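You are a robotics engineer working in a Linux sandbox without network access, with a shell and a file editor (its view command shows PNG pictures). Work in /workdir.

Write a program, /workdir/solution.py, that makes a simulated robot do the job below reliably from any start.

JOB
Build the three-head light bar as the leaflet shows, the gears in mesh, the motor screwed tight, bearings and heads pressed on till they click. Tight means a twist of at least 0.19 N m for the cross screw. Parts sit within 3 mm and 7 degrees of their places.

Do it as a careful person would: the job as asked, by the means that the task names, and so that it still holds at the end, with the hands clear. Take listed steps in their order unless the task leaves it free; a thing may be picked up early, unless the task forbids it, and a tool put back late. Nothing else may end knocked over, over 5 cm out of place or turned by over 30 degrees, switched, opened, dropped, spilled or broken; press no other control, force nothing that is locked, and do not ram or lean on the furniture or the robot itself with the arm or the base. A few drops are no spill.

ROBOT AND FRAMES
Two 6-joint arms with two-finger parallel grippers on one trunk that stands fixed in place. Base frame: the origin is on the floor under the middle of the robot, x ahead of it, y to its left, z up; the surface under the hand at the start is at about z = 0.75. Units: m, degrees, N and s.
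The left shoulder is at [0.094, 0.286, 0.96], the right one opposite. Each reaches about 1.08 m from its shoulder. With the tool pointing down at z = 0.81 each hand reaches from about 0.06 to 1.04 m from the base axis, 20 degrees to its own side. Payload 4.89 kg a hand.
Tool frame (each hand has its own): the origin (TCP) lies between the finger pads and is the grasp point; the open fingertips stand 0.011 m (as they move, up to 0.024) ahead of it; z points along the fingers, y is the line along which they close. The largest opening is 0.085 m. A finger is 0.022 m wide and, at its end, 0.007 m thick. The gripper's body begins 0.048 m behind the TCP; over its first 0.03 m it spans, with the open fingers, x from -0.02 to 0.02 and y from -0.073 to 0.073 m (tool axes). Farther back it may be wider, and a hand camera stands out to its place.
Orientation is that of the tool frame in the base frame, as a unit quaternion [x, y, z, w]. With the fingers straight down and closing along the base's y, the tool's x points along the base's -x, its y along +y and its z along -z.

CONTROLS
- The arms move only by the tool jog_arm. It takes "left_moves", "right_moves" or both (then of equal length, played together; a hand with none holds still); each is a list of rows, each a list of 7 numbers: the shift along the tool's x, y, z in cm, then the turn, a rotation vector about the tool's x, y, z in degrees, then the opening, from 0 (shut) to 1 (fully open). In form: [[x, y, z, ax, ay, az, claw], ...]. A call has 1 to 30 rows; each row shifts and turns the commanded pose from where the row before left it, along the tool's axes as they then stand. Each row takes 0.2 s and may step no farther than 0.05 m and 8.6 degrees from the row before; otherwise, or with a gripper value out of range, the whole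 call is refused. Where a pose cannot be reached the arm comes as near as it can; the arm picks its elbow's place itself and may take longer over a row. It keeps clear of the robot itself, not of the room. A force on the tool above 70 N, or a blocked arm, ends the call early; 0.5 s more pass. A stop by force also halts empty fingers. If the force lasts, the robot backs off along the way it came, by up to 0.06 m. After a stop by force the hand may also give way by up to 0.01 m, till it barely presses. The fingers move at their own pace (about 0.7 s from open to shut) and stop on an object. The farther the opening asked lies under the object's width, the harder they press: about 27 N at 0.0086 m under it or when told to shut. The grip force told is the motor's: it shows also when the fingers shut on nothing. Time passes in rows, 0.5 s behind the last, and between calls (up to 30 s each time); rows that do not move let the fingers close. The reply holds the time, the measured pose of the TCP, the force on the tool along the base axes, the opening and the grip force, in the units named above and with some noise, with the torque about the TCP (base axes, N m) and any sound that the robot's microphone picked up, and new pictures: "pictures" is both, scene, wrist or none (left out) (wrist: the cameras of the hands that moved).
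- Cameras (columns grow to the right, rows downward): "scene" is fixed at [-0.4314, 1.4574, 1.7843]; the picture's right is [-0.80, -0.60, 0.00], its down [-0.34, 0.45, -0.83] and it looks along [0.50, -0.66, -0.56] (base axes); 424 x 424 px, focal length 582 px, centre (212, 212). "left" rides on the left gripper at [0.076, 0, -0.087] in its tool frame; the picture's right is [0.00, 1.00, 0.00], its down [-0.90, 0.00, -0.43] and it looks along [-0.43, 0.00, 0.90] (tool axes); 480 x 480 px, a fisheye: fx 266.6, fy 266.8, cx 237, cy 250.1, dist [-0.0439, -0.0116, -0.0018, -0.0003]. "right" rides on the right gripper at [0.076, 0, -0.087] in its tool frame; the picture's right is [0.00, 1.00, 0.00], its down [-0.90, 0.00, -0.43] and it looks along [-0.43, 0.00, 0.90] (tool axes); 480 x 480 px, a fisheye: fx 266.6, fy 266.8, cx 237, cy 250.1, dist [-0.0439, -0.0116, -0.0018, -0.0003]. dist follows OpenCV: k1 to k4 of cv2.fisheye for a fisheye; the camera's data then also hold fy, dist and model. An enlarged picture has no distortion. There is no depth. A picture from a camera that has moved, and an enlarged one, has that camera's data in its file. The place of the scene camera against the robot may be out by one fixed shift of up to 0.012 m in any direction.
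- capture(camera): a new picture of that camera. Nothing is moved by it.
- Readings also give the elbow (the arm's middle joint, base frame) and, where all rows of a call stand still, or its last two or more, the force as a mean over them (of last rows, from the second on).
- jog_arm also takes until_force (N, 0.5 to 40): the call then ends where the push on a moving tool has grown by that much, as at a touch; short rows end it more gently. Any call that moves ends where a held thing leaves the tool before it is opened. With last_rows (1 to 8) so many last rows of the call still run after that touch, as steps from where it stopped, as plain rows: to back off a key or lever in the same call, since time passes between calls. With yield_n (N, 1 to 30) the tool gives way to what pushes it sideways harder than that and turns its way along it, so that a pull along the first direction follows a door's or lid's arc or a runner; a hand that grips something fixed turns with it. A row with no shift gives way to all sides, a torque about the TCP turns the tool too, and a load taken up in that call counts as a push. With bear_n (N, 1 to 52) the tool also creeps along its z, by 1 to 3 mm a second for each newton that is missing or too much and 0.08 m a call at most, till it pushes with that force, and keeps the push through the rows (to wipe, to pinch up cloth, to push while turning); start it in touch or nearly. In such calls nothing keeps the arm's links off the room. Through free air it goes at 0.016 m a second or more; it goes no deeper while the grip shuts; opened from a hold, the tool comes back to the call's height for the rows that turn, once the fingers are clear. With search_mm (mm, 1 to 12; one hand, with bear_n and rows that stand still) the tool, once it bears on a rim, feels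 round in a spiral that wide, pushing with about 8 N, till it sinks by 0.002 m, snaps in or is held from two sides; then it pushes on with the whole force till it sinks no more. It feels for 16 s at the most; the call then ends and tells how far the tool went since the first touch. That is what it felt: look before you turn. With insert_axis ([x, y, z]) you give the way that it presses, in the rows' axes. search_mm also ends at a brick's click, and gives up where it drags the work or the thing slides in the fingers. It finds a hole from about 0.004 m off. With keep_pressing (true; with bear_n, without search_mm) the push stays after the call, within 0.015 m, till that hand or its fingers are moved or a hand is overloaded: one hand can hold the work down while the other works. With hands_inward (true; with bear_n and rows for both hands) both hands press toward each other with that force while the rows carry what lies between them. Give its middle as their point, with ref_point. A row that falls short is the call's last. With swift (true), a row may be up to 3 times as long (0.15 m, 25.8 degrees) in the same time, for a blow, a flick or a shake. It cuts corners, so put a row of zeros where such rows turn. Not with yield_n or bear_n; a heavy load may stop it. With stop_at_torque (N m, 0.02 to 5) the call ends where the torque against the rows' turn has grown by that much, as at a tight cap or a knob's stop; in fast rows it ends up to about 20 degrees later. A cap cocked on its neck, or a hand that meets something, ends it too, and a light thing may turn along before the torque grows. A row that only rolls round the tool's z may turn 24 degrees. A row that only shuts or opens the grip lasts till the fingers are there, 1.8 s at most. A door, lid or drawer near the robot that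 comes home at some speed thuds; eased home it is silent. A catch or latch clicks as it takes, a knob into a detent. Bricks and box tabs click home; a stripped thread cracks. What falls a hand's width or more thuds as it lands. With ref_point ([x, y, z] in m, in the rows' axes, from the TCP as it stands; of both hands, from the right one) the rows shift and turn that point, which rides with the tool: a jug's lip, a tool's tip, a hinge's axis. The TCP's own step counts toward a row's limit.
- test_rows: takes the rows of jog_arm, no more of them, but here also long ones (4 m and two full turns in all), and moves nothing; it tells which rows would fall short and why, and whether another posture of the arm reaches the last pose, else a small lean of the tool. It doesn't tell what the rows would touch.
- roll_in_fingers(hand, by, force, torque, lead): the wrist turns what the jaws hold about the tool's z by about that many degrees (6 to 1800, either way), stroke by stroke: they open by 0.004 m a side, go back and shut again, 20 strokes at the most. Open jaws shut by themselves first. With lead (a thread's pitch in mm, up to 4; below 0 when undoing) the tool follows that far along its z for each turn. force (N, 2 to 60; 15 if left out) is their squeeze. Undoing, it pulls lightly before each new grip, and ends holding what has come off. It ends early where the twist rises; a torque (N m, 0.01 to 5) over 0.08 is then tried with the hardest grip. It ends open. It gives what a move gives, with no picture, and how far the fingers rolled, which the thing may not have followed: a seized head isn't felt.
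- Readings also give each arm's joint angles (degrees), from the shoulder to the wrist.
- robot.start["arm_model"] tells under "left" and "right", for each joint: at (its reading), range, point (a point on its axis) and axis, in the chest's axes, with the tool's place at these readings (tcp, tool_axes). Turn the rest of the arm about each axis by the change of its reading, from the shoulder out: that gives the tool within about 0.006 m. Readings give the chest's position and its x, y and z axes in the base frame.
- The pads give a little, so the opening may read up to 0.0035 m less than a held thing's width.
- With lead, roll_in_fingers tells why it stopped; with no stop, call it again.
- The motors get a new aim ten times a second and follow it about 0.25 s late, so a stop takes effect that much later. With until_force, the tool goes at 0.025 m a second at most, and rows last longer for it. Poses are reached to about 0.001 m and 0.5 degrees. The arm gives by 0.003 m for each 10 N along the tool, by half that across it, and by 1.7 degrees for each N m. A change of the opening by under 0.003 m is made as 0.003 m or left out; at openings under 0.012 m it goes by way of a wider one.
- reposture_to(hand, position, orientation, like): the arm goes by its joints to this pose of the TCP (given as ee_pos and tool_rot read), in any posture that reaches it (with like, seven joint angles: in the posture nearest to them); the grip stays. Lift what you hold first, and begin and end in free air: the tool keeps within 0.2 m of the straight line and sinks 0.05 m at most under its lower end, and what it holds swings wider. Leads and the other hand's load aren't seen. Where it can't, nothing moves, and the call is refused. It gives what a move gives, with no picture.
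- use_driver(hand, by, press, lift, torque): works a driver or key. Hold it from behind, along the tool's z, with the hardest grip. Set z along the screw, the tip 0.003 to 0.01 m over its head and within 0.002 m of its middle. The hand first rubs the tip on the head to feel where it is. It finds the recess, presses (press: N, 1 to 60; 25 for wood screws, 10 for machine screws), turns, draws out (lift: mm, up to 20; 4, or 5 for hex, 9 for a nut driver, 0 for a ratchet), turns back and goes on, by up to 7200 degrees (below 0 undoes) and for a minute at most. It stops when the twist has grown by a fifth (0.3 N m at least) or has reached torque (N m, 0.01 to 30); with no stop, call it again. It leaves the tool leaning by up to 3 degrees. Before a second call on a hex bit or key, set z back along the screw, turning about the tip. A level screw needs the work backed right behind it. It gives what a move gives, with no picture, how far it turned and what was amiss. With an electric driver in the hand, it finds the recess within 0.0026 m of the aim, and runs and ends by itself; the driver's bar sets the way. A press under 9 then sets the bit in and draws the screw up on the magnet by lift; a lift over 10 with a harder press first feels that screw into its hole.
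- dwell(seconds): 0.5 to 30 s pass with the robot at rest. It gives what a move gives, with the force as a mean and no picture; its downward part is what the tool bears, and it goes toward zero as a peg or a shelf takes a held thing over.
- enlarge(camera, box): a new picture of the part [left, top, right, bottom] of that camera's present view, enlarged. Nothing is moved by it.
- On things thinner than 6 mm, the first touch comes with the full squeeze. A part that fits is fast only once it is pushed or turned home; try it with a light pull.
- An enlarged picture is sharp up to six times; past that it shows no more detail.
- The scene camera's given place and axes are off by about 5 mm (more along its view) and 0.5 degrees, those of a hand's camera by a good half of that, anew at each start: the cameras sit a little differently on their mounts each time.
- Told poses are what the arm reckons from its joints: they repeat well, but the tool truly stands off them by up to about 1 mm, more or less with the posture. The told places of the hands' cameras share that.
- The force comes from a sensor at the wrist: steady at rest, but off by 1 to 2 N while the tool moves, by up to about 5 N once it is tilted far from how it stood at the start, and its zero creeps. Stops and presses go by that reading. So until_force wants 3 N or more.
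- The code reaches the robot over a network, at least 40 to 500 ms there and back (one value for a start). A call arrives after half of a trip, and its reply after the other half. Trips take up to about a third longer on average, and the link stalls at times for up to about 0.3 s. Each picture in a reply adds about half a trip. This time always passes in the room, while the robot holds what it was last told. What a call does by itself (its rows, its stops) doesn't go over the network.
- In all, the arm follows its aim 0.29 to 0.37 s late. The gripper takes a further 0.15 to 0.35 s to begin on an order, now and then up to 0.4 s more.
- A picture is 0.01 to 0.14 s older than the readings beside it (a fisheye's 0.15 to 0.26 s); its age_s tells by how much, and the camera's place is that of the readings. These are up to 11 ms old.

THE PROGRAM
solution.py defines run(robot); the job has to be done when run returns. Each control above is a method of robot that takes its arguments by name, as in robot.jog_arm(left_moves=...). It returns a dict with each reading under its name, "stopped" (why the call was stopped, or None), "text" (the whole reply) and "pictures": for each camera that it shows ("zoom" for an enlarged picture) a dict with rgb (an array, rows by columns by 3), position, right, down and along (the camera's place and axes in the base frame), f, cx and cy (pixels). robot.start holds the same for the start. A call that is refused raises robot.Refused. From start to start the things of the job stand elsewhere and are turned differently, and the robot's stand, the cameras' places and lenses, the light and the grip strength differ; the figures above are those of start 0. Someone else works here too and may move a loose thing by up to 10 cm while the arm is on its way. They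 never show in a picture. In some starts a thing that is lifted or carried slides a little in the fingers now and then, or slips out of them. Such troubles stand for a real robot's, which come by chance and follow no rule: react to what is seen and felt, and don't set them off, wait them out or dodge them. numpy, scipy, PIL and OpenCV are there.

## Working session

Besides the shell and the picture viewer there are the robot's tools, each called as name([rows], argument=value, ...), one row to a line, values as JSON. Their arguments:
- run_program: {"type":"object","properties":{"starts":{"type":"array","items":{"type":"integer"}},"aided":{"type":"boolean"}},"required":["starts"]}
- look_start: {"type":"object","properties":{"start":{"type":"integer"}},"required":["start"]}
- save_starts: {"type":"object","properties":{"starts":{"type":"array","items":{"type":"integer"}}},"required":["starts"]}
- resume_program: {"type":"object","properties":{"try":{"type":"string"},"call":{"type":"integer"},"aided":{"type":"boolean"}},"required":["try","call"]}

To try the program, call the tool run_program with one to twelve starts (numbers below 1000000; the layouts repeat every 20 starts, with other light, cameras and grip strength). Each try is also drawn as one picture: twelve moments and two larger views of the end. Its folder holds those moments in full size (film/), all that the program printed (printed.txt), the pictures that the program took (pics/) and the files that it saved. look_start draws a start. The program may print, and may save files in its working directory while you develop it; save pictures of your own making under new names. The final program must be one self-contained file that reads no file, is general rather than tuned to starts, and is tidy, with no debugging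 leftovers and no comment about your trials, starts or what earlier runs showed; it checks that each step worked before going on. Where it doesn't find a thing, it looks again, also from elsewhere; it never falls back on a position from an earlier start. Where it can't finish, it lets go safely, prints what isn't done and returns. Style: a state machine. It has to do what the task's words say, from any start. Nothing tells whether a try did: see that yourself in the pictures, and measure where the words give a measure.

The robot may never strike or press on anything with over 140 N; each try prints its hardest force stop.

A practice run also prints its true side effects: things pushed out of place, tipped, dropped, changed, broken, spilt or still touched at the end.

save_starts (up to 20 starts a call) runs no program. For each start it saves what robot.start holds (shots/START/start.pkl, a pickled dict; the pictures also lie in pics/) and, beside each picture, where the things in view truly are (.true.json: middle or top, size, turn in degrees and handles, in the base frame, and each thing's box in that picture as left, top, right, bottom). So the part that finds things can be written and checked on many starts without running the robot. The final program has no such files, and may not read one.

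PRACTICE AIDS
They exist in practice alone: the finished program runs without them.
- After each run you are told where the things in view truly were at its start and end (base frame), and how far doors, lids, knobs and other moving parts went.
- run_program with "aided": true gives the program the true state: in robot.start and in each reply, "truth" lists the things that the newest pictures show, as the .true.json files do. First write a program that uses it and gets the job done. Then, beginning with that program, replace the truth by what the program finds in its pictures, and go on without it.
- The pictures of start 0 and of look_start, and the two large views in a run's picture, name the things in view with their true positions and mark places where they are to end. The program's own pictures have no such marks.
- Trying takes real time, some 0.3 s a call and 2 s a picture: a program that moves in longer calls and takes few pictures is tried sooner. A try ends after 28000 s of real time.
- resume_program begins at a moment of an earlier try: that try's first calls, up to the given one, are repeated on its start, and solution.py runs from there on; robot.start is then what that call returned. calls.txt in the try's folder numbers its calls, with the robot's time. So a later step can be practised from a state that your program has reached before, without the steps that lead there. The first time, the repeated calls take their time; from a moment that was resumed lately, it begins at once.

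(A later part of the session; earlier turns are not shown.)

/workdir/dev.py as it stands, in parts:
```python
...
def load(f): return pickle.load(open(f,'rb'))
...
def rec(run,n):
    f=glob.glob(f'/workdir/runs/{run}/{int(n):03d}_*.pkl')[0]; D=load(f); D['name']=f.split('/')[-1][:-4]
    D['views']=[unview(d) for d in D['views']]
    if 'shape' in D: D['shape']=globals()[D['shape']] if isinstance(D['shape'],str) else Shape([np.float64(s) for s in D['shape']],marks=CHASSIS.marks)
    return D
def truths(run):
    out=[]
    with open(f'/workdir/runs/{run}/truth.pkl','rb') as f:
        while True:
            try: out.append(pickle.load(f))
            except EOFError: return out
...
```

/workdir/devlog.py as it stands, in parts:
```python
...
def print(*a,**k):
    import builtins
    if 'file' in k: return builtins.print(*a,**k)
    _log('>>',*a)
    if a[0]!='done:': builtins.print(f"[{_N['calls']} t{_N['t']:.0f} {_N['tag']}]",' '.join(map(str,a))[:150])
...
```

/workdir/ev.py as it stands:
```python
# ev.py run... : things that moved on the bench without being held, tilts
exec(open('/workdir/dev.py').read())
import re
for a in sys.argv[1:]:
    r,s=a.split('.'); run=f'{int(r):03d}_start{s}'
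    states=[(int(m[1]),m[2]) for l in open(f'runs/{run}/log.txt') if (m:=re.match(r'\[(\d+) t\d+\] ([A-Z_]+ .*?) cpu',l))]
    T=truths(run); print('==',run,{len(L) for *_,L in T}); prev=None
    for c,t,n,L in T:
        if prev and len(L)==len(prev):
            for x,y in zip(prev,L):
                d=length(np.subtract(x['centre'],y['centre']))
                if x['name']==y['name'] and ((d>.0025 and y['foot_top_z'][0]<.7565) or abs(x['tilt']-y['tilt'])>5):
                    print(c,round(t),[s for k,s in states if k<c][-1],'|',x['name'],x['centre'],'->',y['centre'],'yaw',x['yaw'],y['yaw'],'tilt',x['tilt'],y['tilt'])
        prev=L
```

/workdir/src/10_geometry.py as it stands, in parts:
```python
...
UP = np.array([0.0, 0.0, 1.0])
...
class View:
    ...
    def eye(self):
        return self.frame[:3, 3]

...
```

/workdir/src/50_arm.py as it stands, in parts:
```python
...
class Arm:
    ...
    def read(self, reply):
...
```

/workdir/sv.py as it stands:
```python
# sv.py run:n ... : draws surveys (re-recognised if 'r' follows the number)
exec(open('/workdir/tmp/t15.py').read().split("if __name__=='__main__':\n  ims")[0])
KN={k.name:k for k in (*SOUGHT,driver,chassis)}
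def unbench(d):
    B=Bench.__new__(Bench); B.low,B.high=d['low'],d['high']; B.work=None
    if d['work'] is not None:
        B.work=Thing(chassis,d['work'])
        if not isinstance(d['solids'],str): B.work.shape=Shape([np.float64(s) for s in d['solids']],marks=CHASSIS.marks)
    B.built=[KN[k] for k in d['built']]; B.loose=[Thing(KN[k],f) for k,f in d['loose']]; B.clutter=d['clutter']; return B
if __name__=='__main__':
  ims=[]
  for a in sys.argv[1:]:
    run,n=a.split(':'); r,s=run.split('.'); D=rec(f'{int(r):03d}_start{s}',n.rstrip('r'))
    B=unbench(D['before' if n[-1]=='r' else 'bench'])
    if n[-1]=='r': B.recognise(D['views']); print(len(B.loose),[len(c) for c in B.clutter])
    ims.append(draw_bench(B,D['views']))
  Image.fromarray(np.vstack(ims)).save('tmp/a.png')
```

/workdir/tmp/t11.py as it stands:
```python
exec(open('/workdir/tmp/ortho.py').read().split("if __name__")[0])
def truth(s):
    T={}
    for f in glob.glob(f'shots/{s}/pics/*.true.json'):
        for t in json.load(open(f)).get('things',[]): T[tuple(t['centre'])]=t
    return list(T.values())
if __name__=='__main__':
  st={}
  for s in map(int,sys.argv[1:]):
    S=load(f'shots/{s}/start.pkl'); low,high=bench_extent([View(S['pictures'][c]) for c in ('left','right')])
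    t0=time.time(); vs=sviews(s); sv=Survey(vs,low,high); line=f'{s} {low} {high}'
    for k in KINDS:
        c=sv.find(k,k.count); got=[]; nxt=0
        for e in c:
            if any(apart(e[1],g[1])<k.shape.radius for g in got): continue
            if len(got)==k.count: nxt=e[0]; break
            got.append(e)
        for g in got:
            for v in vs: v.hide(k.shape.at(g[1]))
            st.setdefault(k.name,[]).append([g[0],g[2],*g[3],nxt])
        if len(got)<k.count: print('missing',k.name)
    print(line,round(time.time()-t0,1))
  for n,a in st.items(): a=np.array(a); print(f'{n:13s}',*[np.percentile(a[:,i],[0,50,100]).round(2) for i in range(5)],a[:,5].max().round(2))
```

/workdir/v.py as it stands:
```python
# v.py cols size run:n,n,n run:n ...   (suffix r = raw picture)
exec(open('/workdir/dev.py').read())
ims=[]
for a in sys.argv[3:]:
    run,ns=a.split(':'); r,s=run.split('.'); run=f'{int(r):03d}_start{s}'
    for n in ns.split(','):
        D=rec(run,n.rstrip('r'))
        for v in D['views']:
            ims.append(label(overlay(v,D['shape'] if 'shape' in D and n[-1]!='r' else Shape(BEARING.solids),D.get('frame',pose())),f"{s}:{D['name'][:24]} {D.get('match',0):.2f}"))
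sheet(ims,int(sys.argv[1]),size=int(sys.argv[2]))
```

```bash
cd /workdir && grep -n -A80 "CHOOSE end block 2" runs/018_start14/log.txt | cut -c1-200 | head -50;  python3 v.py 3 500 18.20:99
```

```text
355:[543 t1357] CHOOSE end block 2 cpu67
356-[543 t1357] FETCH end block 2 cpu68 left final room6.0 yaw0 tilt15
357-[547 t1366]     fit 135 BLOCK m0.47 d [-0.08 -0.11 -0.04] r [ 0.01 -0.   -0.04] at [683.5 310.2 750. ] inhand [ -24.7   -0.5 -123.2]
358-[550 t1373]     {'until_force': 6} [721.7 310.2 794.6] F [-1.6, 0.7, 0.1] w 0.0319
359-[552 t1376] ALIGN end block 2 cpu68
360-[555 t1385]     fit 136 BLOCK m0.33 d [-0.15 -0.3  -0.02] r [ 0.01  0.   -0.08] at [-25.6  -0.3 -52.9] inhand [-25.6  -0.3 -52.9]
361-[555 t1385]     fit 137 BLOCK m0.32 d [ 0.04 -0.13  0.22] r [ 0.08 -0.06 -0.07] at [-24.5  -0.1 -54.2] inhand [-24.5  -0.1 -54.2]
362-[555 t1385] >> align: the end block does not sit in the fingers as it should
363-[555 t1385] RECOVER end block 2 cpu68
364-[556 t1387] ALIGN end block 2 cpu68
365-[558 t1389]     fit 138 BLOCK m0.05 d [-0.02 -0.2  -0.  ] r [ 0.01  0.   -0.12] at [-25.5  -0.2 -52.9] inhand [-25.5  -0.2 -52.9]
366-[558 t1389]     fit 139 BLOCK m0.06 d [ 0.   -0.07 -0.05] r [ 0.04  0.01 -0.12] at [-24.7  -0.1 -54. ] inhand [-24.7  -0.1 -54. ]
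367-[558 t1389] >> align: the end block does not sit in the fingers as it should
368-[558 t1389] RECOVER end block 2 cpu69
369-[559 t1392] SET_DOWN end block 2 cpu69
370-[561 t1398]     {'until_force': 4} [495.2 -94.6 794.5] F [-0.6, -0.3, 0.2] w 0.0199 stopped in row 13 (left hand): TOUCH
371-[563 t1402] RECOVER end block 2 cpu69
372-[564 t1404] SURVEY end block 2 cpu69
373-[601 t1475]     bench 140 5 + 17 clutter [5632, 3458]
374:[601 t1475] CHOOSE end block 2 cpu78
375-[601 t1475] FETCH end block 2 cpu78 left final room6.0 yaw-0 tilt15
376-[605 t1497]     fit 141 BLOCK m0.95 d [ 0.09  0.2  -0.01] r [-0.   -0.    0.01] at [533.8 -94.2 750. ] inhand [ -30.2    1.2 -125.9]
377-[608 t1504]     {'until_force': 6} [572.1 -94.7 794.6] F [-1.6, 0.3, 0.5] w 0.0324
378-[610 t1507] ALIGN end block 2 cpu79
379-[611 t1508]     {} [572.4 -93.7 830.9] F [-1.9, 0.3, 0.3] w 0.0 stopped in row 1 (left hand): the held thing left the tool
380-[611 t1508] >> align: the left arm stopped: stopped in row 1 (left hand): the held thing left the tool; the commanded pose is now the measured one
381-[611 t1508] RECOVER end block 2 cpu79
382-[613 t1512] SURVEY end block 2 cpu79
383-[651 t1581]     bench 142 5 + 17 clutter [6118, 4033]
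384:[651 t1581] CHOOSE end block 2 cpu88
385-[651 t1581] FETCH end block 2 cpu88 left final room6.0 yaw-1 tilt15
386-[655 t1603]     fit 143 BLOCK m0.88 d [0.2  0.16 0.03] r [ 0.   -0.   -0.01] at [542.8 -93.7 750. ] inhand [ -27.4    1.1 -123.3]
387-[659 t1612]     {'until_force': 6} [581.1 -93.5 795.6] F [-1.8, 0.1, 0.4] w 0.0319
388-[661 t1615] ALIGN end block 2 cpu88
389-[664 t1623]     fit 144 BLOCK m-0.00 d [ 0.   -0.11 -0.  ] r [0.   0.   0.07] at [-25.2  -0.1 -54. ] inhand [-25.2  -0.1 -54. ]
390-[664 t1623]     fit 145 BLOCK m0.06 d [-0.    0.08  0.08] r [-0.05 -0.02  0.03] at [-24.1   0.1 -56.3] inhand [-24.1   0.1 -56.3]
391-[664 t1623] >> align: the end block does not sit in the fingers as it should
392-[664 t1623] RECOVER end block 2 cpu88
393-[665 t1626] SET_DOWN end block 2 cpu88
394-[667 t1632]     {'until_force': 4} [495.2 -94.7 795.5] F [-0.3, -0.7, 0.8] w 0.0199 stopped in row 13 (left hand): TOUCH
395-[669 t1636] RECOVER end block 2 cpu88
396-[670 t1638] SURVEY end block 2 cpu88
397-[708 t1710]     bench 146 5 + 17 clutter [9081]
398:[708 t1710] CHOOSE end block 2 cpu98
399-[708 t1710] FETCH end block 2 cpu98 left final room6.0 yaw0 tilt15
400-[712 t1732]     fit 147 BLOCK m0.59 d [0.15 0.03 0.01] r [ 0.01 -0.   -0.05] at [534.6 -94.4 750. ] inhand [ -25.3    0.5 -122.9]
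401-[714 t1738]     {'until_force': 6} [573.  -94.5 795.8] F [-1.5, 0.4, 0.8] w 0.0324
402-[716 t1741] ALIGN end block 2 cpu99
403-[719 t1750]     fit 148 BLOCK m0.40 d [-0.26  0.18 -0.02] r [-0.    0.01 -0.24] at [-25.5   0.2 -54.3] inhand [-25.5   0.2 -54.3]
404-[719 t1750]     fit 149 BLOCK m0.37 d [-0.01  0.13  0.05] r [-0.08  0.01 -0.25] at [-25.8   0.1 -54.1] inhand [-25.8   0.1 -54.1]
```

```bash
cd /workdir && python3 v.py 3 520 18.20:99 18.14:135,136,138,144,141
```

```text
(no output)
```

View /workdir/tmp/a.png

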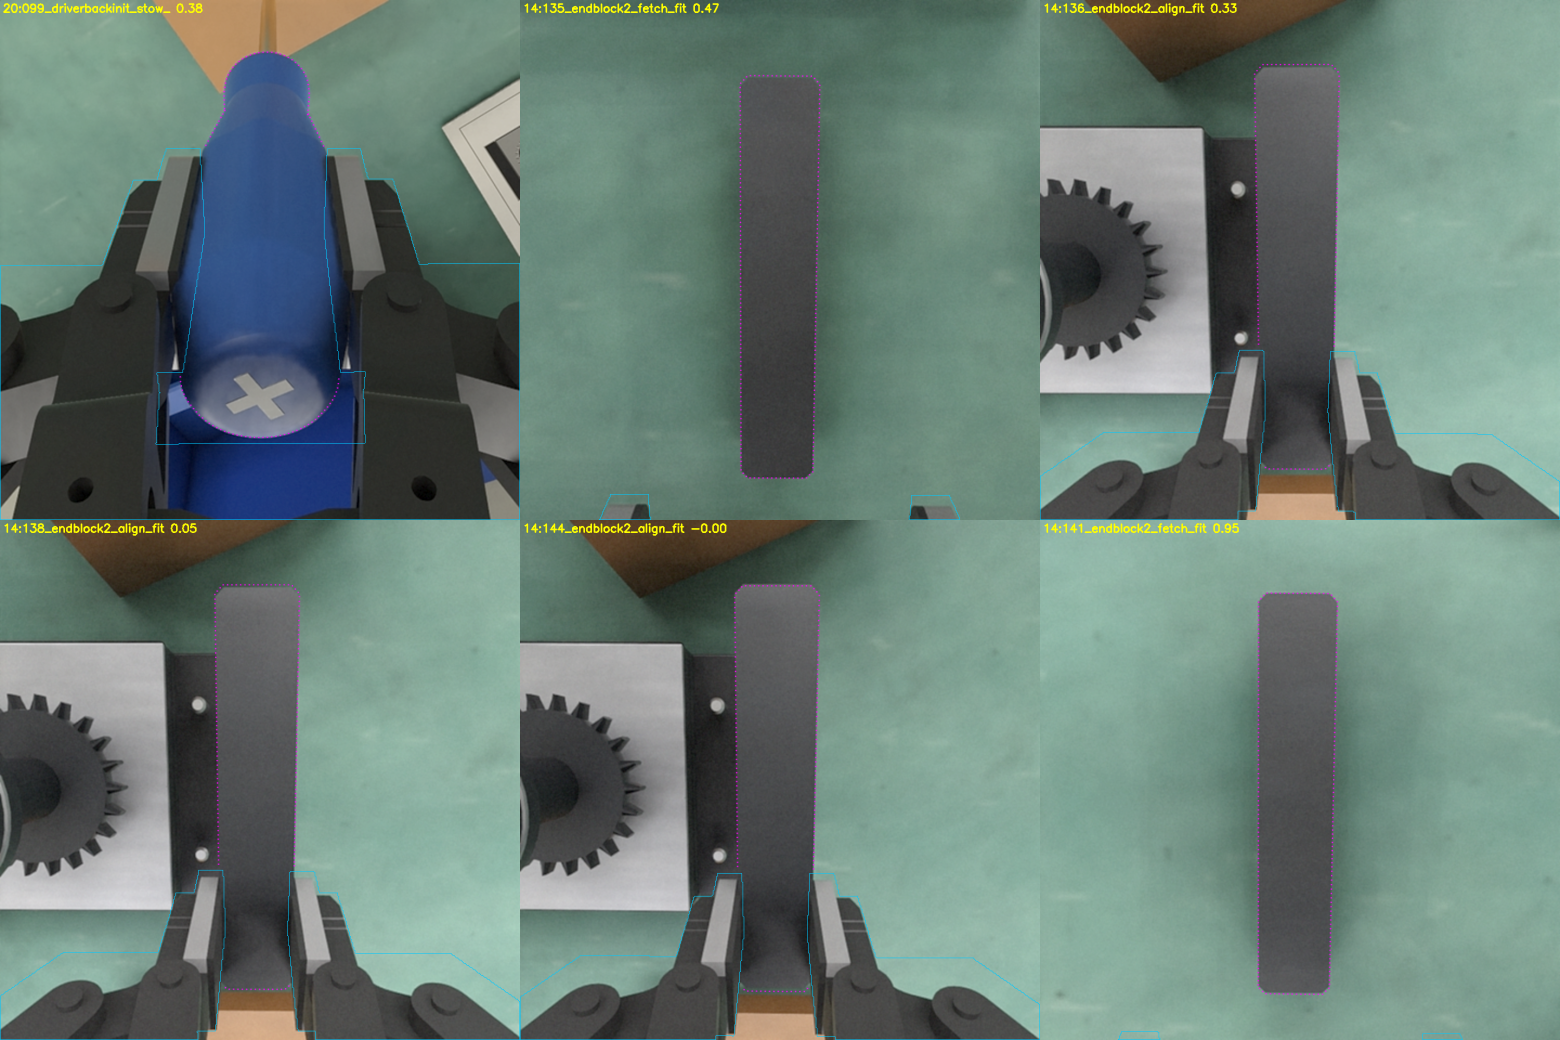

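```bash
cd /workdir && grep -A40 "CHOOSE end block 1" runs/018_start17/log.txt | cut -c1-330 | head -30; echo; grep -A75 "CHOOSE spindle 2" runs/018_start18/log.txt | cut -c1-220 | head -64; python3 ev.py 18.18
```

```text
[477 t1237] CHOOSE end block 1 cpu58
[477 t1237] FETCH end block 1 cpu59 left final room6.0 yaw77 tilt15
[480 t1243]     fit 123 BLOCK m0.52 d [0.24 0.01 0.05] r [-0.08  0.    0.29] at [640.  264.6 750. ] inhand [ -24.2   -0.2 -122.1]
[482 t1249]     {'until_force': 6} [647.9 301.4 794.6] F [0.1, 0.3, 0.5] w 0.0316
[484 t1252] ALIGN end block 1 cpu59
[486 t1258]     fit 124 BLOCK m0.55 d [-0.92  0.08 -0.11] r [-0.    0.01  0.28] at [-25.6   0.1 -53. ] inhand [-25.6   0.1 -53. ]
[486 t1258]     fit 125 BLOCK m0.55 d [ 0.04 -0.04  0.09] r [0.02 0.11 0.17] at [-24.9  -0.  -53.9] inhand [-24.9  -0.  -53.9]
[487 t1258]     fit 126 work m0.98 d [ 0.03 -0.78 -0.16] r [ 0.01  0.   -0.02] at [432.4 213.8 749.9] inhand [-11.5 196.8 -99.5]
[487 t1258] SEAT end block 1 cpu59
[488 t1260]     {} [420.1 410.9 842.4] F [-0.7, 0.0, 0.0] w 0.0199 left hand out of reach, approached as far as the arm can: row 3 (row 3: joint 6 at its end (1 is at the shoulder); short by 0.003 m and 3.0 degrees)
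[488 t1260] >> seat: the left arm stopped: it fell short
[488 t1260] RECOVER end block 1 cpu59
[489 t1263] ALIGN end block 1 cpu59
[489 t1263] >> align: the left arm finds no way
[489 t1263] RECOVER end block 1 cpu60
[490 t1265] SET_DOWN end block 1 cpu60
[490 t1265] >> set_down: the left arm finds no way
[490 t1265] RECOVER end block 1 cpu60
[491 t1267] ALIGN end block 1 cpu60
[491 t1267] >> align: the left arm finds no way
[491 t1267] RECOVER end block 1 cpu60
[492 t1270] SET_DOWN end block 1 cpu60
[492 t1270] >> set_down: the left arm finds no way
[492 t1270] RECOVER end block 1 cpu60
[493 t1272] SET_DOWN end block 1 cpu60
[493 t1272] >> set_down: the left arm finds no way
[493 t1272] RECOVER end block 1 cpu60
[494 t1274] SET_DOWN end block 1 cpu60
[494 t1274] >> set_down: the left arm finds no way
[494 t1274] RECOVER end block 1 cpu60

[151 t293] CHOOSE spindle 2 cpu32
[151 t293] FETCH spindle 2 cpu32 left final room6.0 yaw-0 tilt0
[154 t297]     fit 025 SPINDLE m0.85 d [-0.03 -0.06  0.04] r [ 0.   -0.   -0.26] at [696.5 281.5 750. ] inhand [   1.    -0.7 -124.8]
[158 t308]     {'until_force': 6} [696.1 281.7 803.9] F [-0.1, 0.1, 0.8] w 0.0323
[160 t311] ALIGN spindle 2 cpu33
[162 t315]     fit 026 SPINDLE m0.80 d [-0.13 -0.05 -0.08] r [-0.01 -0.04 -3.11] at [  0.   -0.  -53.9] inhand [  0.   -0.  -53.9]
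[162 t315]     fit 027 SPINDLE m0.90 d [ 0.09 -0.11  1.7 ] r [-0.04  0.28 -3.26] at [  0.6  -0.1 -55.1] inhand [  0.6  -0.1 -55.1]
[163 t315]     fit 028 work m0.71 d [ 0.02 -0.68 -0.13] r [-0.    0.    0.02] at [488.7 122.7 749.6] inhand [  -3.1   17.6 -117.3]
[163 t315] SEAT spindle 2 cpu33
[165 t318]     {'until_force': 5} [488.5 104.9 848.5] F [0.0, 0.0, 0.0] w 0.0209 stopped in row 4 (left hand): TOUCH
[166 t320]     {'bear_n': 8} [488.4 105.1 841.7] F [-1.55, 0.05, 0.7] w 0.0209
[167 t321]     {'bear_n': 12} [488.5 105.2 840.3] F [-3.42, 1.7, 9.42] w 0.0209
[168 t321]     fit 029 SPINDLE m0.84 d [ 0.23  0.23 -0.11] r [-0.01 -0.09  0.  ] at [  0.3   0.2 -54.1] inhand [  0.3   0.2 -54.1]
[168 t321]     fit 030 SPINDLE m0.93 d [ 0.02  0.18 -0.04] r [-0.1   0.1  -0.14] at [  0.5   0.1 -54.5] inhand [  0.5   0.1 -54.5]
[169 t327]     {'bear_n': 8, 'search_mm': 2.5} [486.9 104.8 840.3] F [-1.78, 0.72, 7.8] w 0.0209 the left tool went since the first touch: [-0.0017, -0.0006, 0.0002] stopped in row 4 (left hand): it sank and bears again,
[169 t327] >> seat: the spindle does not go in
[169 t327] RECOVER spindle 2 cpu33
[170 t329] ALIGN spindle 2 cpu33
[172 t332]     fit 031 SPINDLE m0.80 d [-0.12 -0.16 -0.07] r [-0.01 -0.01 -0.07] at [  0.2   0.  -54.1] inhand [  0.2   0.  -54.1]
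[172 t332]     fit 032 SPINDLE m0.82 d [ 0.36 -0.16 -0.42] r [-0.02 -0.14 -0.08] at [  0.2   0.  -54.2] inhand [  0.2   0.  -54.2]
[173 t332]     fit 033 work m0.75 d [ 0.21 -0.03 -0.15] r [-0.    0.    0.01] at [488.9 122.7 749.4] inhand [  -1.5   18.5 -117.4]
[173 t332] SEAT spindle 2 cpu34
[177 t339]     {'until_force': 5} [488.6 105.3 840.3] F [-0.1, -0.2, 0.5] w 0.0209 stopped in row 9 (left hand): TOUCH
[178 t340]     {'bear_n': 8} [488.6 105.2 840.2] F [-1.29, 0.56, 6.44] w 0.0209
[179 t342]     {'bear_n': 12} [488.6 105.1 840.2] F [-2.21, 1.25, 10.84] w 0.0209
[180 t342]     fit 034 SPINDLE m0.84 d [-0.2   0.08 -0.06] r [ 0.01  0.   -0.06] at [ -0.    0.1 -54.2] inhand [ -0.    0.1 -54.2]
[180 t342]     fit 035 SPINDLE m0.94 d [ 0.05  0.06 -0.31] r [-0.03  0.25 -0.14] at [  0.1   0.  -54.5] inhand [  0.1   0.  -54.5]
[181 t359]     {'bear_n': 8, 'search_mm': 2.5} [487.3 107.5 840.4] F [-0.95, 0.23, 6.97] w 0.0209 the left tool went since the first touch: [-0.0014, 0.0025, 0.0004]
[181 t359] >> seat: the spindle does not go in
[181 t359] RECOVER spindle 2 cpu34
[182 t361] SET_DOWN spindle 2 cpu34
[184 t368]     {'until_force': 4} [666.  241.6 805. ] F [0.0, -0.1, 1.2] w 0.0209 stopped in row 13 (left hand): TOUCH
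[186 t372] RECOVER spindle 2 cpu34
[187 t374] SURVEY spindle 2 cpu34
[225 t441]     bench 036 18 + 4 clutter [4730, 3502]
[225 t441] CHOOSE spindle 2 cpu45
[225 t441] FETCH spindle 2 cpu45 left final room6.0 yaw60 tilt0
[228 t462]     fit 037 SPINDLE m0.00 d [0. 0. 0.] r [0. 0. 0.] at [671.9 244.9 750. ] inhand [   9.1   -6.7 -126.5]
[228 t462] >> fetch: the spindle is not where it was
[228 t462] RECOVER spindle 2 cpu46
[229 t465] SURVEY spindle 2 cpu46
[267 t533]     bench 038 18 + 4 clutter [5277, 4034]
[267 t533] CHOOSE spindle 2 cpu53
[267 t533] FETCH spindle 2 cpu54 left final room6.0 yaw50 tilt0
[270 t552]     fit 039 SPINDLE m0.15 d [-0.  -0.2 -0. ] r [ 0.   -0.   -0.33] at [618.2 167.8 750. ] inhand [   3.4    2.3 -126.3]
[270 t552] >> fetch: the spindle is not where it was
[270 t552] RECOVER spindle 2 cpu54
[271 t554] SURVEY spindle 2 cpu54
[309 t622]     bench 040 18 + 4 clutter [4482, 3582]
[309 t622] CHOOSE spindle 2 cpu62
[309 t622] FETCH spindle 2 cpu63 left final room6.0 yaw60 tilt0
[312 t641]     fit 041 SPINDLE m0.15 d [ 0.25 -0.18  0.01] r [ 0.    0.   -0.44] at [622.3 164.2 750. ] inhand [   3.7   -2.7 -127. ]
[312 t641] >> fetch: the spindle is not where it was
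[312 t641] RECOVER spindle 2 cpu63
[313 t643] FINISH spindle 2 cpu63
[314 t648] >> Not done: spindle 2, spindle 3, idler 1, idler 2, sleeve 1, sleeve 2, motor 1, screw 1, screw 2, screw 1 tight, screw 2 tight, driver back in its stand, head 1, head 2, head 3, end block 1, end block 2
== 018_start18 {16}
184 368 SET_DOWN spindle 2 | geared spindle [0.667, 0.241, 0.804] -> [0.666, 0.241, 0.785] yaw 16.0 16.0 tilt 2 2
227 462 FETCH spindle 2 | geared spindle [0.665, 0.24, 0.785] -> [0.622, 0.169, 0.784] yaw 16.0 15.0 tilt 0 20
```

```bash
cd /workdir && cat > tmp/t30.py <<'E'
exec(open('/workdir/dev.py').read())
T=truths('018_start18')
for c,t,n,L in T:
    if 140<=c<=182:
        print(c,n[0],n[1].get('left_ee_pos'),[(x['name'][:9],x['centre'],x['tilt']) for x in L if x['name'] in('geared spindle','bearing','ball bearing') and abs(x['centre'][0]-.4885)<.01 and abs(x['centre'][1]-.105)<.01 or 'chassis' in x['name']])
print({x['name'] for x in T[0][3]}); print(T[0][3][0])
E
python3 tmp/t30.py | tail -24; grep -h -A4 "SEAT spindle" runs/018_start*/log.txt | grep -E "until|bear" | cut -c1-110
```

```text
161 jog_arm [0.4894, 0.1041, 0.8667] [('short bar', [0.489, 0.122, 0.783], 0), ('geared sp', [0.49, 0.104, 0.847], 0), ('ball bear', [0.489, 0.104, 0.789], 0)]
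162 enlarge None [('short bar', [0.489, 0.122, 0.783], 0), ('geared sp', [0.49, 0.104, 0.847], 0), ('ball bear', [0.489, 0.104, 0.789], 0)]
163 enlarge None [('short bar', [0.489, 0.122, 0.783], 0), ('geared sp', [0.49, 0.104, 0.847], 0), ('ball bear', [0.489, 0.104, 0.789], 0)]
164 jog_arm [0.4885, 0.1046, 0.8521] [('short bar', [0.489, 0.122, 0.783], 0), ('geared sp', [0.489, 0.104, 0.832], 1), ('ball bear', [0.489, 0.104, 0.789], 0)]
165 jog_arm [0.4885, 0.1049, 0.8485] [('short bar', [0.489, 0.122, 0.783], 0), ('geared sp', [0.489, 0.104, 0.829], 1), ('ball bear', [0.489, 0.104, 0.789], 0)]
166 jog_arm [0.4884, 0.1051, 0.8417] [('short bar', [0.489, 0.122, 0.783], 0), ('geared sp', [0.489, 0.105, 0.822], 1), ('ball bear', [0.489, 0.104, 0.789], 0)]
167 jog_arm [0.4885, 0.1052, 0.8403] [('short bar', [0.489, 0.122, 0.783], 0), ('geared sp', [0.489, 0.105, 0.82], 0), ('ball bear', [0.489, 0.104, 0.789], 0)]
168 enlarge None [('short bar', [0.489, 0.122, 0.783], 0), ('geared sp', [0.489, 0.105, 0.82], 0), ('ball bear', [0.489, 0.104, 0.789], 0)]
169 jog_arm [0.4869, 0.1048, 0.8403] [('short bar', [0.489, 0.122, 0.783], 0), ('geared sp', [0.488, 0.104, 0.82], 1), ('ball bear', [0.489, 0.104, 0.789], 0)]
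170 jog_arm [0.4865, 0.1046, 0.8799] [('short bar', [0.489, 0.122, 0.783], 0), ('geared sp', [0.487, 0.104, 0.86], 1), ('ball bear', [0.489, 0.104, 0.789], 0)]
171 jog_arm [0.4886, 0.1041, 0.8668] [('short bar', [0.489, 0.122, 0.783], 0), ('geared sp', [0.489, 0.104, 0.847], 0), ('ball bear', [0.489, 0.104, 0.789], 0)]
172 enlarge None [('short bar', [0.489, 0.122, 0.783], 0), ('geared sp', [0.489, 0.104, 0.847], 0), ('ball bear', [0.489, 0.104, 0.789], 0)]
173 enlarge None [('short bar', [0.489, 0.122, 0.783], 0), ('geared sp', [0.489, 0.104, 0.847], 0), ('ball bear', [0.489, 0.104, 0.789], 0)]
174 jog_arm [0.4884, 0.1052, 0.8533] [('short bar', [0.489, 0.122, 0.783], 0), ('geared sp', [0.489, 0.105, 0.833], 0), ('ball bear', [0.489, 0.104, 0.789], 0)]
175 jog_arm [0.4885, 0.1041, 0.8517] [('short bar', [0.489, 0.122, 0.783], 0), ('geared sp', [0.489, 0.104, 0.832], 0), ('ball bear', [0.489, 0.104, 0.789], 0)]
176 jog_arm [0.4884, 0.1053, 0.8527] [('short bar', [0.489, 0.122, 0.783], 0), ('geared sp', [0.489, 0.104, 0.833], 0), ('ball bear', [0.489, 0.104, 0.789], 0)]
177 jog_arm [0.4886, 0.1053, 0.8403] [('short bar', [0.489, 0.122, 0.783], 0), ('geared sp', [0.489, 0.105, 0.82], 0), ('ball bear', [0.489, 0.104, 0.789], 0)]
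178 jog_arm [0.4886, 0.1052, 0.8402] [('short bar', [0.489, 0.122, 0.783], 0), ('geared sp', [0.489, 0.105, 0.82], 0), ('ball bear', [0.489, 0.104, 0.789], 0)]
179 jog_arm [0.4886, 0.1051, 0.8402] [('short bar', [0.489, 0.122, 0.783], 0), ('geared sp', [0.489, 0.105, 0.82], 0), ('ball bear', [0.489, 0.104, 0.789], 0)]
180 enlarge None [('short bar', [0.489, 0.122, 0.783], 0), ('geared sp', [0.489, 0.105, 0.82], 0), ('ball bear', [0.489, 0.104, 0.789], 0)]
181 jog_arm [0.4873, 0.1075, 0.8404] [('short bar', [0.489, 0.122, 0.783], 0), ('geared sp', [0.488, 0.106, 0.821], 3), ('ball bear', [0.489, 0.104, 0.789], 0)]
182 jog_arm [0.4861, 0.1086, 0.8767] [('short bar', [0.489, 0.122, 0.783], 0), ('geared sp', [0.487, 0.107, 0.857], 2), ('ball bear', [0.489, 0.104, 0.789], 0)]
{'geared spindle', 'motor sleeve', 'beam head', 'ball bearing', 'end block', 'short bar chassis', 'idler gear', 'drive motor'}
{'name': 'short bar chassis', 'centre': [0.488, 0.122, 0.783], 'size': [0.368, 0.104, 0.067], 'yaw': -90.0, 'tilt': 0, 'foot_top_z': [0.75, 0.817]}
[194 t397]     {'until_force': 5} [544.9 285.6 838.7] F [-0.3, 0.1, 0.8] w 0.0208 stopped in row 11 (left hand
[212 t429]     {'until_force': 5} [546.4 182.1 849.4] F [-0.3, 0.5, 1.3] w 0.0208 stopped in row 9 (left hand)
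[230 t465]     {'until_force': 5} [545.4  78.8 840.3] F [-0.5, -0.2, 0.7] w 0.0208 stopped in row 11 (left han
[254 t567]     {'until_force': 5} [394.7 144.4 849.5] F [-1.0, 0.0, -1.2] w 0.0203 stopped in row 4 (left hand
[255 t568]     {'bear_n': 8} [394.6 144.4 841.8] F [-1.2, 0.36, 2.64] w 0.0203
[256 t570]     {'bear_n': 12} [394.6 144.3 841.8] F [-3.13, 1.38, 10.87] w 0.0203
[277 t609]     {'until_force': 5} [394.2  41.2 838.6] F [-0.2, 0.4, -0.5] w 0.0209 stopped in row 10 (left han
[309 t684]     {'until_force': 5} [395.6 -61.6 846.8] F [0.6, 0.8, -0.8] w 0.0209 stopped in row 6 (right hand
[310 t685]     {'bear_n': 8} [395.7 -61.5 838.8] F [0.24, 0.26, 2.84] w 0.0209
[145 t311]     {'until_force': 5} [444.5 235.2 839.1] F [-0.1, 0.0, 0.3] w 0.0207 stopped in row 10 (left hand
[163 t347]     {'until_force': 5} [444.4 132.  838.9] F [0.5, 0.0, 0.6] w 0.0207 stopped in row 11 (left hand)
[180 t383]     {'until_force': 5} [444.8  28.7 839.1] F [-0.4, -0.1, 0.9] w 0.0207 stopped in row 10 (left han
[143 t309]     {'until_force': 5} [441.  298.4 847.7] F [0.1, 0.9, -0.7] w 0.0203 stopped in row 6 (left hand)
[144 t310]     {'bear_n': 8} [441.2 298.3 843.5] F [-1.46, 1.88, 1.67] w 0.0203
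[145 t312]     {'bear_n': 12} [441.4 298.3 840.2] F [-3.23, 2.58, 8.52] w 0.0203
[163 t347]     {'until_force': 5} [431.5 195.7 847.8] F [0.1, 0.4, -0.2] w 0.0207 stopped in row 5 (left hand)
[164 t348]     {'bear_n': 8} [431.3 195.7 839.8] F [-0.21, 0.28, 1.19] w 0.0207
[184 t390]     {'until_force': 5} [422.7  92.7 838.8] F [0.8, 0.1, 0.9] w 0.0207 stopped in row 10 (left hand)
[147 t288]     {'until_force': 5} [487.9 208.1 852. ] F [0.0, -0.3, 0.6] w 0.0205 stopped in row 10 (left hand
[165 t318]     {'until_force': 5} [488.5 104.9 848.5] F [0.0, 0.0, 0.0] w 0.0209 stopped in row 4 (left hand):
[166 t320]     {'bear_n': 8} [488.4 105.1 841.7] F [-1.55, 0.05, 0.7] w 0.0209
[167 t321]     {'bear_n': 12} [488.5 105.2 840.3] F [-3.42, 1.7, 9.42] w 0.0209
[177 t339]     {'until_force': 5} [488.6 105.3 840.3] F [-0.1, -0.2, 0.5] w 0.0209 stopped in row 9 (left hand
[178 t340]     {'bear_n': 8} [488.6 105.2 840.2] F [-1.29, 0.56, 6.44] w 0.0209
[179 t342]     {'bear_n': 12} [488.6 105.1 840.2] F [-2.21, 1.25, 10.84] w 0.0209
[233 t539]     {'until_force': 5} [551.9 100.7 839.1] F [0.6, 0.2, 0.9] w 0.0208 stopped in row 10 (left hand)
[249 t572]     {'until_force': 5} [555.8  -2.5 839.6] F [0.4, 0.4, 1.0] w 0.0208 stopped in row 10 (left hand)
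[267 t611]     {'until_force': 5} [ 557.9 -106.4  840.2] F [-0.4, 0.8, 0.9] w 0.0208 stopped in row 11 (left h
[140 t268]     {'until_force': 5} [561.9 340.9 840.6] F [-0.1, -0.1, 0.4] w 0.0208 stopped in row 11 (left han
[159 t301]     {'until_force': 5} [564.4 237.  839.9] F [-0.7, -0.1, 0.9] w 0.0208 stopped in row 10 (left han
[178 t334]     {'until_force': 5} [565.7 133.9 839.1] F [-0.5, 0.0, 0.9] w 0.0208 stopped in row 11 (left hand
[173 t352]     {'until_force': 5} [444.7 185.  839. ] F [0.7, 0.2, 0.0] w 0.0208 stopped in row 10 (left hand)
[192 t387]     {'until_force': 5} [445.4  81.8 838.8] F [0.0, 0.5, 0.8] w 0.0208 stopped in row 10 (left hand)
[210 t421]     {'until_force': 5} [444.8 -21.9 839.2] F [0.2, 0.8, 0.4] w 0.0204 stopped in row 10 (left hand)
```

```bash
cd /workdir && grep -E "bench|>> [^d]" runs/018_start16/log.txt | cut -c1-150; python3 sv.py 18.16:4; ls runs/018_start16 | grep -v pkl
```

```text
[39 t79]     bench 001 21 + 0 clutter [5056, 3961]
[57 t143]     bench 004 21 + 0 clutter [5021, 3979]
[299 t612] >> choose: no screw is in sight
[338 t688]     bench 066 9 + 12 clutter [4359, 3558]
[338 t688] >> choose: no screw is in sight
[376 t772]     bench 067 9 + 12 clutter [4366, 3459]
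[376 t772] >> choose: no screw is in sight
[415 t860]     bench 068 9 + 12 clutter [5021, 3982]
[415 t860] >> choose: no screw is in sight
[453 t944]     bench 069 9 + 12 clutter [4350, 3555]
[453 t944] >> choose: no screw is in sight
[455 t959] >> Not done: screw 2, screw 1 tight, screw 2 tight, driver back in its stand, head 1, head 2, head 3, end block 1, end block 2
calls.txt
film
film.png
log.txt
pics
printed.txt
solution.py
```

View /workdir/tmp/a.png

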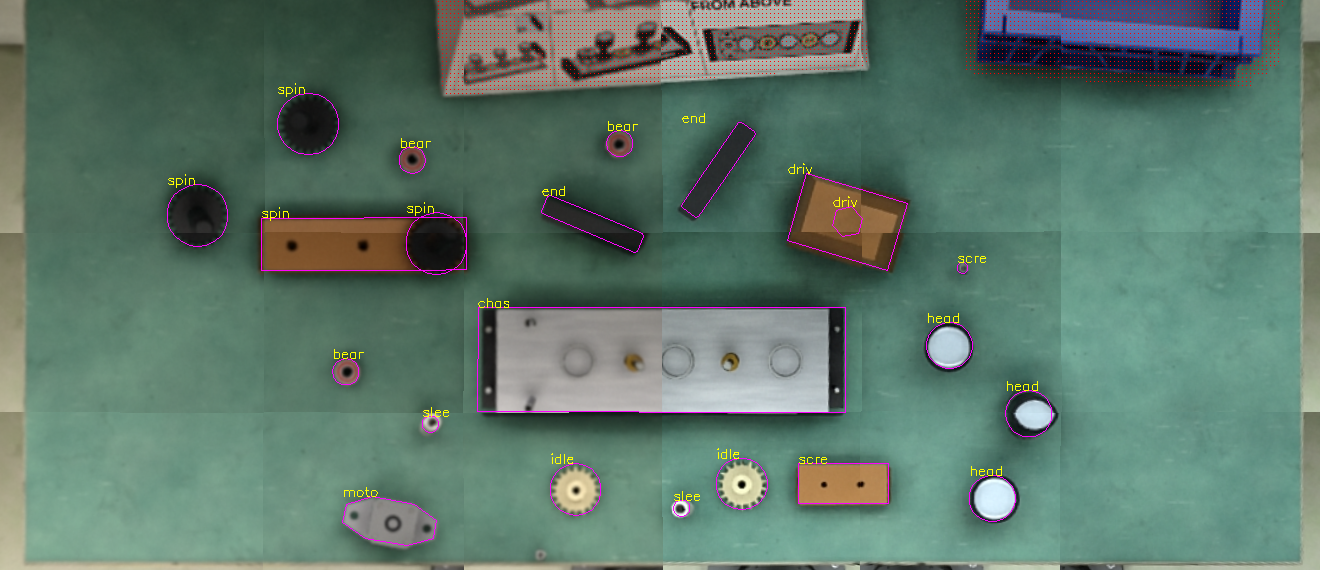

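```bash
cd /workdir
cat tmp/ed.py; cat tmp/t22.py; cat tmp/t15.py; cat ms.py
cat > tmp/t31.py <<'E'
exec(open('/workdir/dev.py').read())
D=rec('018_start19',79); v=D['views'][0]
for px in ((215,558),(240,560),(305,583),(375,560),(410,562)):
    p=(np.array(px)*480/600-v.centre)/v.focal; d=v.frame[:3,:3]@np.r_[p,1]
    print(px,[((v.eye+d*(x-v.eye[0])/d[0])*1000).round(1) for x in (-.02,-.03,-.0375)])
import pickle
S=pickle.load(open(sorted(glob.glob('/workdir/shots/*/start.pkl'))[0],'rb'))
class R: start=S
for s in('left','right'):
    a=Arm(R,s); print(a.base,a.span,a.side_offset,a.wrist_link,a.hand_length)
print(S['arm_model']['left'])
E
python3 tmp/t31.py
```

```text
def sub(p,*pairs):
    p=__import__('glob').glob(f'/workdir/src/{p}*.py')[0] if isinstance(p,int) else p
    s=open(p).read()
    for a,b in pairs:
        assert a in s,a
        s=s.replace(a,b)
    open(p,'w').write(s)
def between(p,start,end,text):
    p=__import__('glob').glob(f'/workdir/src/{p}*.py')[0] if isinstance(p,int) else p
    s=open(p).read(); a=s.index(start); b=s.index(end,a+1) if end else len(s)
    open(p,'w').write(s[:a]+text+s[b:])
exec(open('/workdir/dev.py').read())
import re
def fits_of(runs,name,states=None):
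    out={}
    for f in [f for r in runs for f in sorted(glob.glob(f'/workdir/runs/{r:03d}_start*/log.txt'))]:
        for l in open(f):
            if m:=re.match(r'\[(\d+) t\d+\] ([A-Z_]+) ',l): st=m[2]
            if (m:=re.match(r'\[(\d+) t\d+\] +fit (\d+) (\w+) m([\d.]+)',l)) and m[3]==name and (not states or st in states): out.setdefault((f,m[1]),(f.split('/')[-2],int(m[2]),st))
    return [dict(rec(r,n),state=st) for r,n,st in out.values()]
def score(sh,R,spin=0.01):
    F=[fit_pose(D['views'],sh,D['frame'],(1,1,.3),(.2,.2,spin),reach=.8*MM) for D in R]
    return np.array([f.match for f in F]),np.array([f.step[:3] for f in F])*1000
def tune(make,dims,R,spin,step=.4):
    best=score(make(**dims),R,spin)[0].mean()
    for st in (step,step/2):
        for k in dims:
            for sg in (1,-1):
                moved=False
                while True:
                    d=dict(dims); d[k]=round(d[k]+sg*st,2); m=score(make(**d),R,spin)[0].mean()
                    if m<=best+.002: break
                    best,dims,moved=m,d,True
                if moved: break
    print(dims,best); m,d=score(make(**dims),R,spin); print([(D['state'][0],round(x,2)) for D,x in zip(R,m)],np.abs(d).max(0))
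if __name__=='__main__':
  if sys.argv[1]=='a':
    R=fits_of([16],'SLEEVE')
    for cue in (BRIGHT,ANY,np.array([.9,.3,-.6])):
      for marks in ([Mark(ring(4.55,25.6),DARK)],[Mark(ring(5.6,26.7),DARK)],[Mark(ring(5.6,26.7),ANY)]):
        m,d=score(Shape(SLEEVE.solids,cue,marks),R); print({s:np.percentile(m[[D['state']==s for D in R]],[0,50]).round(2) for s in ('FETCH','ALIGN','CHECK')},np.abs(d).max(0))
    R=fits_of([16],'BLOCK')
    tune(lambda a,b,c,h:Shape([prism([(a,b-c),(a-c,b)],0,h)],DARK),dict(a=52,b=10,c=1.5,h=36),R,1)
    R=fits_of([16],'STAND')[1:]
    tune(lambda a,b,r:Shape([prism([(a,b)],0,70)],None,[Mark(mirrored([(a,b)],70),ANY),Mark(ring(r,70),DARK)]),dict(a=35,b=52.5,r=5),R,1)
  else:
    R=fits_of([16],'SPINDLE')[::4]
    def mk(root,tip,w0,w1,rw,rz,rt,sh,top):
        tooth=np.vstack([box([root-.3],(-w0,w0),(10+rz,18-rz)),box([tip],(-w1,w1),(10+rz,18-rz)),box((root-.3,tip-rt),(-rw,rw),(10,18))])
        return Shape([turned((5, 0), (5, 10)), turned((root, 10), (root, 18)), turned((sh, 18), (sh, 59.3), (sh-.8, 60)),turned((top, 60), (top, 68.7), (top-1.4, 70))]+[carry(pose(yaw=360*k/22),tooth) for k in range(22)],DARK)
    tune(mk,dict(root=25.5,tip=30.6,w0=1.75,w1=.6,rw=.25,rz=2,rt=0,sh=10.4,top=7.9),R,2,.3)
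exec(open('/workdir/tmp/t11.py').read().split("if __name__=='__main__':\n  st")[0])
NAME={'short bar chassis':chassis,'geared spindle':spindle,'idler gear':idler,'motor sleeve':sleeve,'end block':block,'drive motor':motor,'ball bearing':bearing,'beam head':head}
def draw_bench(B,vs):
    x1,y1=B.low[0]+.56,B.high[1]+.02
    im=mosaic(vs,B.low[0]-.02,x1,y1-1.33,y1,0.768)[:570,:1320].copy()
    P=lambda c:np.int32(np.c_[y1-c[:,1],x1-c[:,0]]*1000)
    for t in (B.work,*B.loose):
        px=P(carry(t.frame,t.shape.corners)); cv2.polylines(im,[cv2.convexHull(px)],True,(255,0,255),1); cv2.putText(im,t.kind.name[:4],tuple(px.min(0).tolist()),0,.45,(255,255,0),1)
    for c in B.clutter:
        for p in P(c): cv2.circle(im,tuple(p.tolist()),0 if len(c)>500 else 1,(255,0,0))
    return im
def bench_of(s):
    S=load(f'shots/{s}/start.pkl'); B=Bench([View(S['pictures'][c]) for c in ('left','right')]); vs=sviews(s); B.recognise(vs); return B,vs
if __name__=='__main__':
  ims=[]
  for s in map(int,sys.argv[1:]):
    t0=time.time(); B,vs=bench_of(s); e=[]
    for t in truth(s):
        k=NAME[t['name']]; e.append(min([length(x.frame[:2,3]-t['centre'][:2]) for x in (B.work,*B.loose) if x.kind is k],default=1)*1000)
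    ct=[t for t in truth(s) if 'chassis' in t['name']][0]
    print(s,len(B.loose),'err',np.median(e).round(1),np.max(e).round(1),'yaw',round(yaw_of(B.work.frame),1),ct['yaw'],'lifted',sum(t.frame[2,3]>.754 for t in B.loose),sum(t['foot_top_z'][0]>.754 for t in truth(s)),'clutter',[len(c) for c in B.clutter],round(time.time()-t0,1))
    pickle.dump((B.low,B.high,B.work.frame,[(t.kind.name,t.frame) for t in B.loose],B.clutter),open(f'tmp/bench{s}.pkl','wb'))
    ims.append(draw_bench(B,vs))
  Image.fromarray(np.vstack(ims[-2:])).save('tmp/a.png')
import re,glob,sys,collections,numpy as np
S=collections.defaultdict(list)
for f in [f for r in sys.argv[1:] for f in glob.glob(f'/workdir/runs/{int(r):03d}_start*/log.txt')]:
    best={}
    for l in open(f):
        if m:=re.match(r'\[(\d+) t\d+\] ([A-Z_]+) ',l): st=m[2]
        if m:=re.match(r'\[(\d+) t\d+\] +fit (\d+) (\w+) m([\d.]+)',l):
            k=(st,m[3],m[1]); best[k]=max(best.get(k,(0,)),(float(m[4]),f"{int(f.split('/')[-2][:3])}.{f.split('start')[1].split('/')[0]}:{int(m[2])}"))
    for k,v in best.items(): S[k[:2]].append(v)
for k,v in sorted(S.items()):
    v.sort(); print(f'{k[0]:8s} {k[1]:8s} n{len(v):3d} med {v[len(v)//2][0]:.2f} low',*[f'{a:.2f}({b})' for a,b in v[:3]])
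(215, 558) [array([-20. ,  -7. ,  53.6]), array([-30. ,  -5.3,  59.3]), array([-37.5,  -4.1,  63.6])]
(240, 560) [array([-20. ,  -5. ,  53.8]), array([-30. ,  -3.7,  59.5]), array([-37.5,  -2.7,  63.7])]
(305, 583) [array([-20. ,   0.2,  55.5]), array([-30. ,   0.6,  60.9]), array([-37.5,   0.9,  64.9])]
(375, 560) [array([-20. ,   5.6,  53.8]), array([-30. ,   5. ,  59.5]), array([-37.5,   4.6,  63.8])]
(410, 562) [array([-20. ,   8.4,  54. ]), array([-30. ,   7.3,  59.7]), array([-37.5,   6.5,  63.9])]
[0.06 0.42 0.96] 0.8169977502424027 -0.13402731 0.10000169000000003 0.24204372
[ 0.06 -0.42  0.96] 0.8169829901382517 0.13398907 0.09997461999999999 0.24207035999999998
{'at': [-14.2, -3.02, 0.0, 110.38, 107.39, 90.01, -14.2], 'range': [[-170.0, 170.0], [-95.0, 112.0], [0.0, 0.0], [2.0, 164.0], [-66.0, 273.0], [-170.0, 170.0], [-175.0, 175.0]], 'point': [[0.06, 0.42, 0.0], [0.0939, 0.2862, 0.0], [0.0939, 0.2862, 0.0], [0.04, 0.4077, 0.4244], [0.4027, 0.4995, 0.3074], [0.4339, 0.3764, 0.3074], [0.5309, 0.4009, 0.2075]], 'axis': [[0.0, 0.0, -1.0], [-0.2453, 0.9694, 0.0], [0.0, 0.0, 0.0], [-0.2453, 0.9694, 0.0], [0.2453, -0.9694, 0.0], [0.9694, 0.2453, 0.0004], [-0.0004, -0.0002, 1.0]], 'slides': [False, False, False, False, False, False, False], 'tcp': [0.5309, 0.401, 0.0654], 'tool_axes': [[-1.0, 0.0, -0.0004], [0.0, 1.0, 0.0002], [0.0004, 0.0002, -1.0]]}
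```

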